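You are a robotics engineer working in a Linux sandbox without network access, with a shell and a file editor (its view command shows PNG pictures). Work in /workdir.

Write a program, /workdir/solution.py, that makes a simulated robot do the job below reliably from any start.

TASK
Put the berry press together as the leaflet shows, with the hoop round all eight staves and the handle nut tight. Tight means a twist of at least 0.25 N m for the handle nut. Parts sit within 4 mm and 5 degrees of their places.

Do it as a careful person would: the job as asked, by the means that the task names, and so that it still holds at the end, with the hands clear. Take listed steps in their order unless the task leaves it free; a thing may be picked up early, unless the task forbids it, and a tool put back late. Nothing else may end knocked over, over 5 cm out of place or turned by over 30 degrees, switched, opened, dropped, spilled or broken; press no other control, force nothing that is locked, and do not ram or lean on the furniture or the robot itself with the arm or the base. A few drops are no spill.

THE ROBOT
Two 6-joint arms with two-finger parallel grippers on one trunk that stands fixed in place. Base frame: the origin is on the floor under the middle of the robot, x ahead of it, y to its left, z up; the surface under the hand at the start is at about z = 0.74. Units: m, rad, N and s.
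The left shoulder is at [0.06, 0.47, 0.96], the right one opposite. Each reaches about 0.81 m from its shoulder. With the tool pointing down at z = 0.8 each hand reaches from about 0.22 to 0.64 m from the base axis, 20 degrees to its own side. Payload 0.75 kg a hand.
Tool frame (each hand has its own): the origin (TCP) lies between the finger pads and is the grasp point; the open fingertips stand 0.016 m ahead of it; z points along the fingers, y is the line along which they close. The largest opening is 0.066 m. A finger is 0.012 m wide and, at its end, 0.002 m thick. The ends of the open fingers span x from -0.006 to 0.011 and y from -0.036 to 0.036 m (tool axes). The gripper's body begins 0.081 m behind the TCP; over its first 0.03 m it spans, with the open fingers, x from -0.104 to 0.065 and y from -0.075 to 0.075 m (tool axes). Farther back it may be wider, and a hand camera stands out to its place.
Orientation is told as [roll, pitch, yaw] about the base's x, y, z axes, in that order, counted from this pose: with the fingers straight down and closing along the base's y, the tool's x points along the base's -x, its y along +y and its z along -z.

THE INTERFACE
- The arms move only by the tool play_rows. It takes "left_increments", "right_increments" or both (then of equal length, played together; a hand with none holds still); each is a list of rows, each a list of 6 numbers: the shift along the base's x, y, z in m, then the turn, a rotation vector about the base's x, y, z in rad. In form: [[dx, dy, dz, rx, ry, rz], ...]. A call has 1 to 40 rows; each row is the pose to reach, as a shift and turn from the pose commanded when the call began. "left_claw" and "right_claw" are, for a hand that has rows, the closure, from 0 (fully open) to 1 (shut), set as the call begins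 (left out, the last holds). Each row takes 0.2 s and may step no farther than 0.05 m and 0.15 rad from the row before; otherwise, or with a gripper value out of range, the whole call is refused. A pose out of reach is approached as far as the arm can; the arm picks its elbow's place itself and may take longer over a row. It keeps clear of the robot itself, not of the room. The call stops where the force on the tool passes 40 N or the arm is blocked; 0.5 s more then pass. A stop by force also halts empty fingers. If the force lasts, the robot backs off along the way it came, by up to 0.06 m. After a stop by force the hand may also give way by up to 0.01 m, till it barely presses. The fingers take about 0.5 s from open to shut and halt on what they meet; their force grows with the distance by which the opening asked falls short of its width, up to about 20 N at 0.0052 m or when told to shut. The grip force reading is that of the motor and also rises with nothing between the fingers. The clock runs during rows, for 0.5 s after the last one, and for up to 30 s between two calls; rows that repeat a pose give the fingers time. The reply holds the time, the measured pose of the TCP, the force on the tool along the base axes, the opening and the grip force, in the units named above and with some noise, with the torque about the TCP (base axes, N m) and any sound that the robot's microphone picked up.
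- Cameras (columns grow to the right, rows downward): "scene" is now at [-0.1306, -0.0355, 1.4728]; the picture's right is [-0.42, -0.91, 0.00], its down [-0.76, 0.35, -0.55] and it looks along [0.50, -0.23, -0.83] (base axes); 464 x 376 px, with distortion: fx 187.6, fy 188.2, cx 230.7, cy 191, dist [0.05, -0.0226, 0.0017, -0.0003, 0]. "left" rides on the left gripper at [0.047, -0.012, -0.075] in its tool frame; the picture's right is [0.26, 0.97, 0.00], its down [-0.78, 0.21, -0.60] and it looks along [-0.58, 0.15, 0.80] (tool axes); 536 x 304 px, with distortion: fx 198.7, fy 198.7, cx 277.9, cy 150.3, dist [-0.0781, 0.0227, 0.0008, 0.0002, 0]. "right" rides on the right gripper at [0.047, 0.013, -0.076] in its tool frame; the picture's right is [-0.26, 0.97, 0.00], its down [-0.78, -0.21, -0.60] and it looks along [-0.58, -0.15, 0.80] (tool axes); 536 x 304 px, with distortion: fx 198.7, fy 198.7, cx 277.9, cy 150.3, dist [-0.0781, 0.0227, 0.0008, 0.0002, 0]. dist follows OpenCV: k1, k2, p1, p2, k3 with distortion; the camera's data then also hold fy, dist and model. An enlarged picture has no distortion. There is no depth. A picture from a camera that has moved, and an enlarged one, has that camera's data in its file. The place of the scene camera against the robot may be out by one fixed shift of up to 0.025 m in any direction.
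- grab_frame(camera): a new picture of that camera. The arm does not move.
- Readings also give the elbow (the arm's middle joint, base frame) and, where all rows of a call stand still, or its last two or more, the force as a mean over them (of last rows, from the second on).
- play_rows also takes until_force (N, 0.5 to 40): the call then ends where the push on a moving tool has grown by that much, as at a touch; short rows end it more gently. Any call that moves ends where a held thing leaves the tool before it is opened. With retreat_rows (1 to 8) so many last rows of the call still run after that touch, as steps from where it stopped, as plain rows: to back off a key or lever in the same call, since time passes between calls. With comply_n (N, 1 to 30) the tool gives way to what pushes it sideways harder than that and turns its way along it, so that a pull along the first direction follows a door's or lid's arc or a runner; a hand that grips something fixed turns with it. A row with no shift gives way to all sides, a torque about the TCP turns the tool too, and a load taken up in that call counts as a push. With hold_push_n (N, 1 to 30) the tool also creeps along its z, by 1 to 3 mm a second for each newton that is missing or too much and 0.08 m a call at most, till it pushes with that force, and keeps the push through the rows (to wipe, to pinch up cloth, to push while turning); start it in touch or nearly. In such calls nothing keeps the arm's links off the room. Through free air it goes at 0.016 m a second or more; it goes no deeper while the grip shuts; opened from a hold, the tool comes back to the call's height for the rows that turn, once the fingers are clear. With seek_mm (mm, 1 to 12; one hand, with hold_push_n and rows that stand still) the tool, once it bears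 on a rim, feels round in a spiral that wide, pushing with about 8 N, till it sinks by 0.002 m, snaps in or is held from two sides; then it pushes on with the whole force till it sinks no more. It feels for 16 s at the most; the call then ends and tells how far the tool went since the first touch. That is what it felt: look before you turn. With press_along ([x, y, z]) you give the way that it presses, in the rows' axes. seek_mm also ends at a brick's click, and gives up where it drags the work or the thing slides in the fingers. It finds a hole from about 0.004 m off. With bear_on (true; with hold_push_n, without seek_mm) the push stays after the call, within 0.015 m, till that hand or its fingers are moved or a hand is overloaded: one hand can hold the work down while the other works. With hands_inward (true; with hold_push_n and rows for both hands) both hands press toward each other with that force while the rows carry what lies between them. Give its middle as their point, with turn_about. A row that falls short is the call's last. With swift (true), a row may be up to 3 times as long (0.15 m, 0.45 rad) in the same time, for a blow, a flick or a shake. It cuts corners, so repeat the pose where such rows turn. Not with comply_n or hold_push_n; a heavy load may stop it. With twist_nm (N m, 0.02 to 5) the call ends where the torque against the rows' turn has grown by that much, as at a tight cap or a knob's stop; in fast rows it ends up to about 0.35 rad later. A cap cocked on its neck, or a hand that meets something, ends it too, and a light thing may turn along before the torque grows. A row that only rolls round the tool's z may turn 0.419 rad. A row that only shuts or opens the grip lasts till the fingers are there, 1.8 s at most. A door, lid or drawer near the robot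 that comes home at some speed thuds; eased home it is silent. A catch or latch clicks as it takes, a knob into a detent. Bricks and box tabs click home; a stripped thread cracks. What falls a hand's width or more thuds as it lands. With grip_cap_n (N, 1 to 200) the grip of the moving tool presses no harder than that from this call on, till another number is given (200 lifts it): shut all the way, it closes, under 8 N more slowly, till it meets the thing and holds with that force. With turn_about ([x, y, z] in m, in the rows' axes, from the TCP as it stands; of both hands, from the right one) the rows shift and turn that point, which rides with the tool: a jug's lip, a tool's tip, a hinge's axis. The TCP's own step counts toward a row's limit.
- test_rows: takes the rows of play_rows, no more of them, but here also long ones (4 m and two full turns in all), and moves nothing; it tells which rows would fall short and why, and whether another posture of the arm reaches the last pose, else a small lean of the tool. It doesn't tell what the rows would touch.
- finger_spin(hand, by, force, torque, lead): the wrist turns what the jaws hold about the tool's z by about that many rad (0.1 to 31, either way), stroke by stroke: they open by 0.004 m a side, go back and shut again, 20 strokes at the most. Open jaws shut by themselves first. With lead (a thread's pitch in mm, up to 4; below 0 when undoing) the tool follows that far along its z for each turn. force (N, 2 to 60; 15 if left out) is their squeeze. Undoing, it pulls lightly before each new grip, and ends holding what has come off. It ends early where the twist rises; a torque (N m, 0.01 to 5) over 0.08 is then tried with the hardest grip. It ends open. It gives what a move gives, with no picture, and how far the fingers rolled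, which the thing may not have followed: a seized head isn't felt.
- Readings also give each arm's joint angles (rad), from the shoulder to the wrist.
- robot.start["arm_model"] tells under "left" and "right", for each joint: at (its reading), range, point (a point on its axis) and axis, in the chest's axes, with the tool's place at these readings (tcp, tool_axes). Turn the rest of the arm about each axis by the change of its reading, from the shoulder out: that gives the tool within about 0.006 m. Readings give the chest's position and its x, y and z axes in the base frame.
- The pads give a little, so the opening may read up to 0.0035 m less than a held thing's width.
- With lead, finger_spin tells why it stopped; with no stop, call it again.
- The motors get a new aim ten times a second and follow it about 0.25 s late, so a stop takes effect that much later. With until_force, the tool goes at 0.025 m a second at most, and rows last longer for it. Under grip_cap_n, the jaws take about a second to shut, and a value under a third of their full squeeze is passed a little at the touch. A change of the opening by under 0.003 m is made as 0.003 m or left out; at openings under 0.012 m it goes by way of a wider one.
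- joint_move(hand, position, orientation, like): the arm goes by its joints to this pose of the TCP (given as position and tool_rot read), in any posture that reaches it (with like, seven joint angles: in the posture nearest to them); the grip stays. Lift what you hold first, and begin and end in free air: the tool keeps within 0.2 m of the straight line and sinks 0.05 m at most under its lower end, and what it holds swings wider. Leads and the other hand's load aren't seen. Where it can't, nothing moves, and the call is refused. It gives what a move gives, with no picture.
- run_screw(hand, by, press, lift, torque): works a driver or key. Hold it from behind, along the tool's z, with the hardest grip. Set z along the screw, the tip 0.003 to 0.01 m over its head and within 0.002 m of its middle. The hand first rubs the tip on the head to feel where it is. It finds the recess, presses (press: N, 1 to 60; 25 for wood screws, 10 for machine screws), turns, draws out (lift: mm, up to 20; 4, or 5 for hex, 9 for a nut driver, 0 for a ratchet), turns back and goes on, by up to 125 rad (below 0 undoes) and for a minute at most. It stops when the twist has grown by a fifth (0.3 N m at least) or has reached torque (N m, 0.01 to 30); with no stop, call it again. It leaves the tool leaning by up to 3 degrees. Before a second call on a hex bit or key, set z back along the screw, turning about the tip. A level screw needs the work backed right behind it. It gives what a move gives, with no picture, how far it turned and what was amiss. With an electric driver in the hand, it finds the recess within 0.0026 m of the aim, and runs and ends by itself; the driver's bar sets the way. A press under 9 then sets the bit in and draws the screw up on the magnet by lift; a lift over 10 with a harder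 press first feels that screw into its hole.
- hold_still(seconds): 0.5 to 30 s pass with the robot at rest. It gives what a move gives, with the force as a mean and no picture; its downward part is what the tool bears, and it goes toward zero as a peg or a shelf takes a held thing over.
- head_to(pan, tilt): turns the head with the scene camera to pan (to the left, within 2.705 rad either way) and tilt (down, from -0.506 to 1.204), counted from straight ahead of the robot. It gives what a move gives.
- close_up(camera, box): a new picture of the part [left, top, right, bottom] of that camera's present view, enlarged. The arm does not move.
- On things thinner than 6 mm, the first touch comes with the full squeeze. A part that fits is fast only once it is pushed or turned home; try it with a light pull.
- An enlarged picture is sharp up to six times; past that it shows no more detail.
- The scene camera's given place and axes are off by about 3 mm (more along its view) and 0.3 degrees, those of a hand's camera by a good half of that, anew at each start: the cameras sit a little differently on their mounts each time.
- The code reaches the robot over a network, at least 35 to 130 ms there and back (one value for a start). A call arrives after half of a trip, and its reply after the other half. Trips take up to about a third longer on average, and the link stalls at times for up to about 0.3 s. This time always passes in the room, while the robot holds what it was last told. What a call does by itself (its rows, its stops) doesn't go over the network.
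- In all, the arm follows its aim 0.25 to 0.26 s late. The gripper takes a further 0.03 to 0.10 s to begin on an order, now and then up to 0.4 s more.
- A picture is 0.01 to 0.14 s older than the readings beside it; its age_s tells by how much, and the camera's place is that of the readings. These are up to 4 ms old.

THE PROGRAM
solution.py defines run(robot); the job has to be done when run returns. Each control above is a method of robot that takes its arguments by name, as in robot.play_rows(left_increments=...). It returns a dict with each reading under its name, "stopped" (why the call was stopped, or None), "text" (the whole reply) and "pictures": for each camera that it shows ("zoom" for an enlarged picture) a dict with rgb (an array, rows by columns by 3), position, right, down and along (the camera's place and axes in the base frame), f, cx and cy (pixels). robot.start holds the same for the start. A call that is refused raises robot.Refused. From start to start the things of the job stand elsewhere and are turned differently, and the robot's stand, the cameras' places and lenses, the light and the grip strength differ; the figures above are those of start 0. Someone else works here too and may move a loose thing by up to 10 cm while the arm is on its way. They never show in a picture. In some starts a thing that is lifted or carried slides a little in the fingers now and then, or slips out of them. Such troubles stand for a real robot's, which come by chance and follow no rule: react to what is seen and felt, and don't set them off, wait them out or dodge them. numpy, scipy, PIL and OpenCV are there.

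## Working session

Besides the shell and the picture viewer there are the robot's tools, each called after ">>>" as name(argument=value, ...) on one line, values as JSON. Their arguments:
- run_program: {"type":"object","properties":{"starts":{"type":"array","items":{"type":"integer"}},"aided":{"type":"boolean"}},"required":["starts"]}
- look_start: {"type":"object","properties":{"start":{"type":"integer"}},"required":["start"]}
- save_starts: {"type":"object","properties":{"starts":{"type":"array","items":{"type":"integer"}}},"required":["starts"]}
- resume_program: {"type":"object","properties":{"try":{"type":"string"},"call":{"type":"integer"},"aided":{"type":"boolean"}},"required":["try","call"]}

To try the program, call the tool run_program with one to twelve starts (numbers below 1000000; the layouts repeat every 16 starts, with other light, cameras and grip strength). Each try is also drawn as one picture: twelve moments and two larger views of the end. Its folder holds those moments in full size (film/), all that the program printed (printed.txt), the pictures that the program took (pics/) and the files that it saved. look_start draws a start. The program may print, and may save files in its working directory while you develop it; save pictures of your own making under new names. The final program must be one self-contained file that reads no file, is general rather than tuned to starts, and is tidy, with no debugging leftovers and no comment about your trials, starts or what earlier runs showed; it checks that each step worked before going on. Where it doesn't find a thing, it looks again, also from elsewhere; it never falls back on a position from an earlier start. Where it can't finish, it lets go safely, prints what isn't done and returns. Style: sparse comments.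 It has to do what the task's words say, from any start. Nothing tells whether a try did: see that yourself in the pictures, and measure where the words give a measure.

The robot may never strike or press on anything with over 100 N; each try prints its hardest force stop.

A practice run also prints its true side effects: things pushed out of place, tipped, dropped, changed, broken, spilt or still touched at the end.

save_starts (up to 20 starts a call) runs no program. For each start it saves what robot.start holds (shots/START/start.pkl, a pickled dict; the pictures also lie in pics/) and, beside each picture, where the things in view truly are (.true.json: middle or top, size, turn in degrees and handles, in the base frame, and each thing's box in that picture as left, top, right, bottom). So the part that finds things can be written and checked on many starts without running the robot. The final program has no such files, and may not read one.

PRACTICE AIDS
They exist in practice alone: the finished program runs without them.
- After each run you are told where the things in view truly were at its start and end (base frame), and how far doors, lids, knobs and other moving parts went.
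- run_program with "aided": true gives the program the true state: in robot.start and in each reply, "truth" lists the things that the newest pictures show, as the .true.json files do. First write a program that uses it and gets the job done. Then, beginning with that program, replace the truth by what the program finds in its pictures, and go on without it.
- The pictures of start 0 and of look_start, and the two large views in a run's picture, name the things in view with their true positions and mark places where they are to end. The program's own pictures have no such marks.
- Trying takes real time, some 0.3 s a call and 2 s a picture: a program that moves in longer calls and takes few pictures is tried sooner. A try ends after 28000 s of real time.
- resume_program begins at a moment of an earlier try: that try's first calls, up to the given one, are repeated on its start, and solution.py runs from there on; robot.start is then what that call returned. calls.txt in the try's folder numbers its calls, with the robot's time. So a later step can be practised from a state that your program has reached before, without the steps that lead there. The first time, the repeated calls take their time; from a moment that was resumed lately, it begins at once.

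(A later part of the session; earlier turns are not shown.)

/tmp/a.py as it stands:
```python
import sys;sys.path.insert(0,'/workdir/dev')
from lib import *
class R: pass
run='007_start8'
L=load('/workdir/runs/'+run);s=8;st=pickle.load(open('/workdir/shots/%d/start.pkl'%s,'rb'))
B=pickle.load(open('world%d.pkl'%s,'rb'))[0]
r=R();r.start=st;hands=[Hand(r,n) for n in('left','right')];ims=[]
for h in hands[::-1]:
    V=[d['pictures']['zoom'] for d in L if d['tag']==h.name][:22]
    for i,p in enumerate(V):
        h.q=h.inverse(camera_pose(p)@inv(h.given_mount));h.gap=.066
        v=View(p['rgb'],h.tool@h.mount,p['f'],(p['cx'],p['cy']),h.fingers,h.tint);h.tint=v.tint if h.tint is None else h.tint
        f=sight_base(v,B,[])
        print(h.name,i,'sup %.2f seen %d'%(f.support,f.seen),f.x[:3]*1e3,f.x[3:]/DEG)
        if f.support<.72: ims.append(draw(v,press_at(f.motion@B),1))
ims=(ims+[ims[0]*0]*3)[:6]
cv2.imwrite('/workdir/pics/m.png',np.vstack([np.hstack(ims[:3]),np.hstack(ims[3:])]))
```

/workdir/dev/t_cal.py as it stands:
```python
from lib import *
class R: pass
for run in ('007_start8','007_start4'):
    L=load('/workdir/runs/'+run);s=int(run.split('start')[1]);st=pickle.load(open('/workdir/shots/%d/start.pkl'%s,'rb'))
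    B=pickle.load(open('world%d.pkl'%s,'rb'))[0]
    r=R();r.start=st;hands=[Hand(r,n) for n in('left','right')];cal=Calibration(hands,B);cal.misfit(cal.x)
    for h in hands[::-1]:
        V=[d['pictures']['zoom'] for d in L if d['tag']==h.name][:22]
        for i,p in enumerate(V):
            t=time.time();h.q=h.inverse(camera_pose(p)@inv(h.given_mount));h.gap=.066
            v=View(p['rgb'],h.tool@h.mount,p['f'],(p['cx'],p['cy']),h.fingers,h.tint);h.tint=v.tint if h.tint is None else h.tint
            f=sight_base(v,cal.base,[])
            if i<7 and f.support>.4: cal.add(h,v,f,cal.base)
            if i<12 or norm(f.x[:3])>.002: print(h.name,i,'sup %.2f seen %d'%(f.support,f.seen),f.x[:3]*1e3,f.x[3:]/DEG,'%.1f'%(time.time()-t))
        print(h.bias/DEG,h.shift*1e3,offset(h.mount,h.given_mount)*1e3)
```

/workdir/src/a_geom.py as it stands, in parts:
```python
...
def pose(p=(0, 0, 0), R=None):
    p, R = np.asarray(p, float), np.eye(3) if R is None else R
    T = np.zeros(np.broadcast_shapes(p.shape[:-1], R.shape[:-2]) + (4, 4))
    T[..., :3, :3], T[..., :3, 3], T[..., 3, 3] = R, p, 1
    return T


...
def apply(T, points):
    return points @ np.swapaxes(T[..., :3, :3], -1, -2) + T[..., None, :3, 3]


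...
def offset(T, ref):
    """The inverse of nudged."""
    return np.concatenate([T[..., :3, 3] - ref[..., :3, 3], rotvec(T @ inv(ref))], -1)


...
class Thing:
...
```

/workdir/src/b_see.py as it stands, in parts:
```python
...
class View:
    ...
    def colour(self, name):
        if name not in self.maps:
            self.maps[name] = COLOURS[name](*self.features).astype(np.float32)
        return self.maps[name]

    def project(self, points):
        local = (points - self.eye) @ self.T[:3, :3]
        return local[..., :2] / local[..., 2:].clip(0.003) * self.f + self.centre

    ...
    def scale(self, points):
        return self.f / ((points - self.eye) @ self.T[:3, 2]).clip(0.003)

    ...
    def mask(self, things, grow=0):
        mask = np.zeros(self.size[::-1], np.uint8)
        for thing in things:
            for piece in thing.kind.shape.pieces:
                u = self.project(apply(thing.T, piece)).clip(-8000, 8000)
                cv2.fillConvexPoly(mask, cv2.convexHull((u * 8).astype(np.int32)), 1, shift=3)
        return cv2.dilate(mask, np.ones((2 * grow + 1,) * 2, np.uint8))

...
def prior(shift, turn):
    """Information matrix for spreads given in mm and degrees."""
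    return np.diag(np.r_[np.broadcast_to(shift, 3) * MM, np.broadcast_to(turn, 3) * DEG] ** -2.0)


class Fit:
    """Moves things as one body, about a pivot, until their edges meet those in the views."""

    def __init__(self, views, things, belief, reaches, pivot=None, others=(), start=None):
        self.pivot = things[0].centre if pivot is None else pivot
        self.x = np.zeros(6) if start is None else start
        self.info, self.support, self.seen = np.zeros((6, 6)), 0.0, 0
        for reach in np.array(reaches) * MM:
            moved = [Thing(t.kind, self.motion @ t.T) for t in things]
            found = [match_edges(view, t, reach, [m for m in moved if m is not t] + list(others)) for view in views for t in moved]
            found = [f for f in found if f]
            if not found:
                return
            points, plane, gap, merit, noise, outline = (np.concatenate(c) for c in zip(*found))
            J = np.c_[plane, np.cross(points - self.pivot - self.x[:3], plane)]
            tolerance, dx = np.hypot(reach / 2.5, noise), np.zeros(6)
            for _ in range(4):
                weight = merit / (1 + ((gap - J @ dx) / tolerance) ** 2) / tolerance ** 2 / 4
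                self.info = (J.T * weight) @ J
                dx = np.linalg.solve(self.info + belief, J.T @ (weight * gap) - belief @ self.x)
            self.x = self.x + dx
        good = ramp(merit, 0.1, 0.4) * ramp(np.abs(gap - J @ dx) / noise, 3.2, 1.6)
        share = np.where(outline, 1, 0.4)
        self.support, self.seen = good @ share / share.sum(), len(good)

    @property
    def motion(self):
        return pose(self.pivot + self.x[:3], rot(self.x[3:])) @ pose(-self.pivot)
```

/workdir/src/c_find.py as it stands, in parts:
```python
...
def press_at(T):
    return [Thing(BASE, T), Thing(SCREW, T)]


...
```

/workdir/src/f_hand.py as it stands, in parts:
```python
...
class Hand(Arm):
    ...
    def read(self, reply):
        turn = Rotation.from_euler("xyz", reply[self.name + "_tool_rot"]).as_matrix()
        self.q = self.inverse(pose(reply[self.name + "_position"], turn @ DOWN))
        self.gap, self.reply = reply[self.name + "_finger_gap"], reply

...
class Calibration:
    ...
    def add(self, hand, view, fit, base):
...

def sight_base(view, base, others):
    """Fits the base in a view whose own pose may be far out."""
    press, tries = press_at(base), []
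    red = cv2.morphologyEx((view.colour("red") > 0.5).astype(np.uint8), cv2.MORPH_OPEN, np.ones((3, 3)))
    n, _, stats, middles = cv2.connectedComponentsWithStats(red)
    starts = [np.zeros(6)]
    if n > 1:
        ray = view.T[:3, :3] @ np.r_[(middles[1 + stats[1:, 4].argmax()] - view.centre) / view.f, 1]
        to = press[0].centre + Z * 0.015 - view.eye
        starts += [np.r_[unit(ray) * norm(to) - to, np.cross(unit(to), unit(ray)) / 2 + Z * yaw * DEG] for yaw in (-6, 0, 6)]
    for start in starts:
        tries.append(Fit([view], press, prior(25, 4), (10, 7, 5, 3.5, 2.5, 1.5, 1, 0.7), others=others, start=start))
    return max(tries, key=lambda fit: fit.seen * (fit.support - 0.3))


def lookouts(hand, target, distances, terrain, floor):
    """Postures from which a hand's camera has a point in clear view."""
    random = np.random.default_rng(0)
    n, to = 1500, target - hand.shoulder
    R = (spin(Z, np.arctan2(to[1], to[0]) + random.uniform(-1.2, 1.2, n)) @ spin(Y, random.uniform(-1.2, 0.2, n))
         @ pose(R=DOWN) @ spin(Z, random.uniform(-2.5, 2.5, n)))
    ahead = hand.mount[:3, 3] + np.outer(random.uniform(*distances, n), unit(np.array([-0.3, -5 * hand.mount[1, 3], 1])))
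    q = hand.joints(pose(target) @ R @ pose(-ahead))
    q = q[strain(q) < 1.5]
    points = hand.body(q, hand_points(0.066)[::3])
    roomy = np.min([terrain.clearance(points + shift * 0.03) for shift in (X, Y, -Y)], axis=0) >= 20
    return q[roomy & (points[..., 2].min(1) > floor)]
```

View /workdir/pics/m.png

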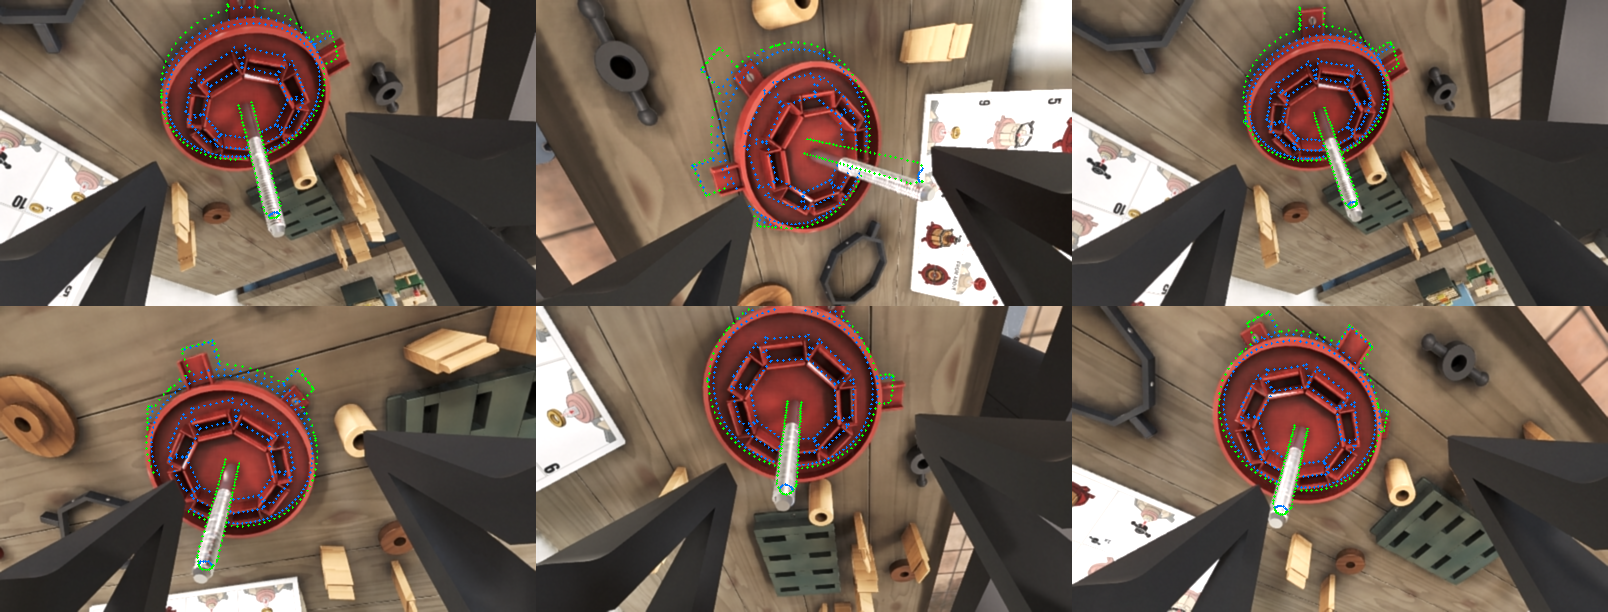

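```bash
cd /workdir && python3 - <<'E'
s=open('src/f_hand.py').read()
a=s.index('def sight_base');b=s.index('def lookouts')
s=s[:a]+'''def sight_base(view, base, others):
    """Fits the base in a view whose own pose may be far out; gives the fit and the pose it started from."""
    red = cv2.morphologyEx((view.colour("red") > 0.5).astype(np.uint8), cv2.MORPH_CLOSE, np.ones((5, 5)))
    labels = cv2.connectedComponents(red)[1]
    if not labels.any():
        return None, base
    patch = ndimage.binary_fill_holes(labels == np.bincount(labels[labels > 0]).argmax())
    tries, random = [], np.random.default_rng(0)
    for k in range(12):
        T = base @ pose(R=rot(random.normal(0, [2.5, 2.5, 4]) * DEG * (k > 0)))
        for _ in range(3 * (k != 1)):
            shown = view.mask([Thing(BASE, T)]) > view.mask(view.blockers + others)
            if shown.any():
                middle = T[:3, 3] + Z * 0.04
                pixel = view.project(middle) + (np.argwhere(patch).mean(0) - np.argwhere(shown).mean(0))[::-1]
                depth = view.f / view.scale(middle) * np.clip(shown.sum() / patch.sum(), 0.8, 1.25) ** 0.5
                T = pose(apply(view.T, np.r_[(pixel - view.centre) / view.f, 1] * depth)[0] - middle) @ T
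        for reaches in ((7, 5, 3.5, 2.5, 1.5), (3, 2, 1.3, 0.8)):
            start, fit = T, Fit([view], press_at(T), prior(10, 4), reaches, others=others)
            T = fit.motion @ T
        tries.append((fit, start))
        if fit.support > 0.8:
            break
    return max(tries, key=lambda t: t[0].support)


'''+s[b:]
open('src/f_hand.py','w').write(s)
s=open('src/b_see.py').read()
s=s.replace("pivot=None, others=(), start=None):","others=()):").replace('''        self.pivot = things[0].centre if pivot is None else pivot
        self.x = np.zeros(6) if start is None else start
''','''        self.pivot, self.x = things[0].centre, np.zeros(6)
''').replace("Moves things as one body, about a pivot, until","Moves things as one body, about the first one's centre, until")
open('src/b_see.py','w').write(s)
s=open('dev/t_cal.py').read()
s=s.replace("f=sight_base(v,cal.base,[])","f,T0=sight_base(v,cal.base,[]);x=offset(f.motion@T0@pose(Z*.04),cal.base@pose(Z*.04))").replace("f.support>.4: cal.add(h,v,f,cal.base)","f.support>.7: cal.add(h,v,f,T0)").replace("f.x[","x[").replace("i<12 or","i<8 or")
open('dev/t_cal.py','w').write(s)
s=open('/tmp/a.py').read()
s=s.replace("f=sight_base(v,B,[])","t=time.time();f,T0=sight_base(v,B,[])").replace("print(h.name,i,'sup %.2f seen %d'%(f.support,f.seen),f.x[:3]*1e3,f.x[3:]/DEG)","print('%.2f(%.1f)'%(f.support,time.time()-t),end=' ')").replace("f.motion@B","f.motion@T0").replace("ims=(ims+","ims=(ims+[np.zeros((306,536,3),np.uint8)]*6)[:6]#")
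open('/tmp/a.py','w').write(s)
E
cd dev; export OMP_NUM_THREADS=1 OPENBLAS_NUM_THREADS=1; python3 /tmp/a.py; echo; python3 t_cal.py
```

```text
0.91(0.1) 0.92(0.1) 0.89(0.1) 0.87(0.1) 0.89(0.1) 0.88(0.1) 0.92(0.1) 0.92(0.1) 0.91(0.1) 0.88(0.1) 0.89(0.1) 0.92(0.1) 0.98(0.1) 0.94(0.1) 0.88(0.1) 0.91(0.1) 0.91(0.1) 0.88(0.1) 0.91(0.1) 0.86(0.1) 0.90(0.1) 0.90(0.1) 0.83(0.1) 0.83(0.1) 0.87(0.1) 0.78(0.9) 0.81(0.1) 0.90(0.1) 0.87(0.1) 0.85(0.1) 0.85(0.1) 0.85(0.1) 0.81(0.1) 0.78(0.9) 0.77(0.9) 0.83(0.1) 0.81(0.1) 0.90(0.1) 0.86(0.1) 0.88(0.1) 0.74(0.9) 0.92(0.1) 0.83(0.1) 0.85(0.1) 
right 0 sup 0.91 seen 454 [-24.11 -30.75 -14.45] [-2.75  3.26 -0.63] 0.3
right 1 sup 0.92 seen 466 [ -8.56 -10.07  -7.62] [-0.9   1.09  0.63] 0.2
right 2 sup 0.89 seen 469 [6.07 4.42 4.8 ] [ 1.07 -0.82  0.28] 0.3
right 3 sup 0.87 seen 469 [-0.72  1.72 -0.71] [1.01 0.35 1.09] 0.2
right 4 sup 0.89 seen 483 [1.63 1.45 0.12] [-0.12 -0.18 -1.06] 0.2
right 5 sup 0.88 seen 449 [2.69 1.66 3.  ] [ 0.19 -0.56  0.3 ] 0.2
right 6 sup 0.92 seen 423 [-0.1   0.66  0.16] [-0.03 -0.19 -0.17] 0.2
right 7 sup 0.92 seen 409 [0.66 1.37 0.57] [ 0.03 -0.14 -0.25] 0.1
right 21 sup 0.90 seen 457 [-3.44 -6.26 -5.61] [-1.11  0.56  0.41] 0.1
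[ 0.59 -0.44  0.59  1.69 -3.86 -1.2 ] [ 3.17 10.6   1.67] [ 1.36 -0.84 -1.7  -3.47 -6.01  0.16]
left 0 sup 0.83 seen 485 [-0.95 -0.86 -3.6 ] [ 2.81 -1.19 -2.08] 0.4
left 1 sup 0.82 seen 486 [-4.   -0.94  2.52] [-0.06  0.18 -0.09] 0.3
left 2 sup 0.87 seen 471 [-0.29  0.04  0.46] [ 0.13 -0.32  0.46] 0.3
left 3 sup 0.78 seen 506 [-0.43  0.12  2.78] [ 0.02 -0.05 -0.63] 1.1
left 4 sup 0.80 seen 488 [2.88 0.52 0.42] [ 0.32 -0.1   0.39] 1.0
left 5 sup 0.90 seen 490 [ 0.28 -0.53  0.05] [ 0.06 -0.21  0.28] 0.2
left 6 sup 0.87 seen 470 [-0.16 -0.49  0.02] [ 0.02 -0.07  0.3 ] 0.2
left 7 sup 0.85 seen 460 [ 0.12  1.74 -1.02] [ 0.4   0.27 -0.16] 0.1
left 10 sup 0.81 seen 489 [-1.14  1.92 -1.61] [ 0.14  0.09 -0.04] 0.1
left 11 sup 0.77 seen 501 [ 1.3   4.54 -2.43] [ 0.81  0.16 -0.27] 0.9
left 12 sup 0.77 seen 505 [-1.2   3.04 -3.01] [ 0.41  0.16 -0.36] 0.9
left 13 sup 0.83 seen 489 [ 1.26  2.66 -1.83] [ 0.44 -0.29  0.31] 0.1
left 14 sup 0.82 seen 489 [-1.39  1.68 -1.03] [ 0.17  0.11 -0.01] 0.1
left 15 sup 0.90 seen 470 [ 1.56  1.6  -0.39] [ 0.6  -0.24  0.12] 0.1
left 18 sup 0.74 seen 509 [ 0.46  3.42 -3.46] [ 0.43  0.28 -0.39] 0.9
left 21 sup 0.85 seen 481 [-0.36  2.21 -0.99] [ 0.67 -0.01  0.15] 0.1
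[ 1.01 -1.03  1.01 -1.54 -1.72 -1.82] [ 1.1  15.45 -0.82] [-0.31  1.42 -0.69 -0.03  2.45 -0.52]
right 0 sup 0.83 seen 488 [ 3.16 12.97 -6.59] [-0.94 -0.74 -0.44] 0.3
right 1 sup 0.84 seen 420 [-0.35 -6.04 -2.47] [-0.04  0.72  0.12] 0.3
right 2 sup 0.84 seen 498 [ 0.36 -0.91  0.36] [-0.3  -0.02 -0.31] 0.2
right 3 sup 0.91 seen 458 [-1.03 -1.02 -1.33] [-0.19  0.08 -0.12] 0.2
right 4 sup 0.90 seen 480 [-0.35 -1.15  0.03] [ 0.07  0.16 -0.06] 0.2
right 5 sup 0.83 seen 473 [-0.18  0.35 -1.53] [ 0.16 -0.17  0.19] 0.2
right 6 sup 0.90 seen 490 [0.33 0.75 0.33] [0.17 0.13 0.08] 0.2
right 7 sup 0.93 seen 430 [-0.24  0.52 -0.53] [-0.06  0.1   0.04] 0.1
[-0.39  0.4  -0.58  0.94  0.57 -0.61] [  0.99 -15.14   2.41] [ 1.82  0.97 -1.35 -2.56 -2.33 -0.21]
left 0 sup 0.88 seen 459 [-11.25   3.45  -2.88] [-0.08  2.75  0.14] 0.4
left 1 sup 0.88 seen 477 [ 0.38 -0.2   0.96] [-0.13 -0.03  0.29] 0.2
left 2 sup 0.87 seen 369 [ 0.42  0.03 -0.04] [ 0.31  0.08 -0.24] 0.2
left 3 sup 0.85 seen 457 [-0.67  1.45 -0.26] [ 0.18 -0.02  0.4 ] 0.2
left 4 sup 0.91 seen 462 [-1.2   0.48 -0.58] [-0.09  0.2  -0.5 ] 0.3
left 5 sup 0.84 seen 480 [ 1.08  0.63 -0.3 ] [ 0.38 -0.01  0.4 ] 0.2
left 6 sup 0.87 seen 464 [-0.08  0.27  0.1 ] [ 0.02 -0.04  0.08] 0.2
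left 7 sup 0.79 seen 495 [ 0.78 -1.19  2.01] [-0.07 -0.11 -0.25] 0.9
left 18 sup 0.81 seen 504 [ 0.39  1.84 -0.7 ] [0.15 0.05 0.37] 0.1
[-1.25 -0.1  -0.2   2.24 -1.56 -0.71] [ -0.06 -12.84   0.28] [ 0.93 -0.64 -0.08  0.23 -2.15  0.03]
```

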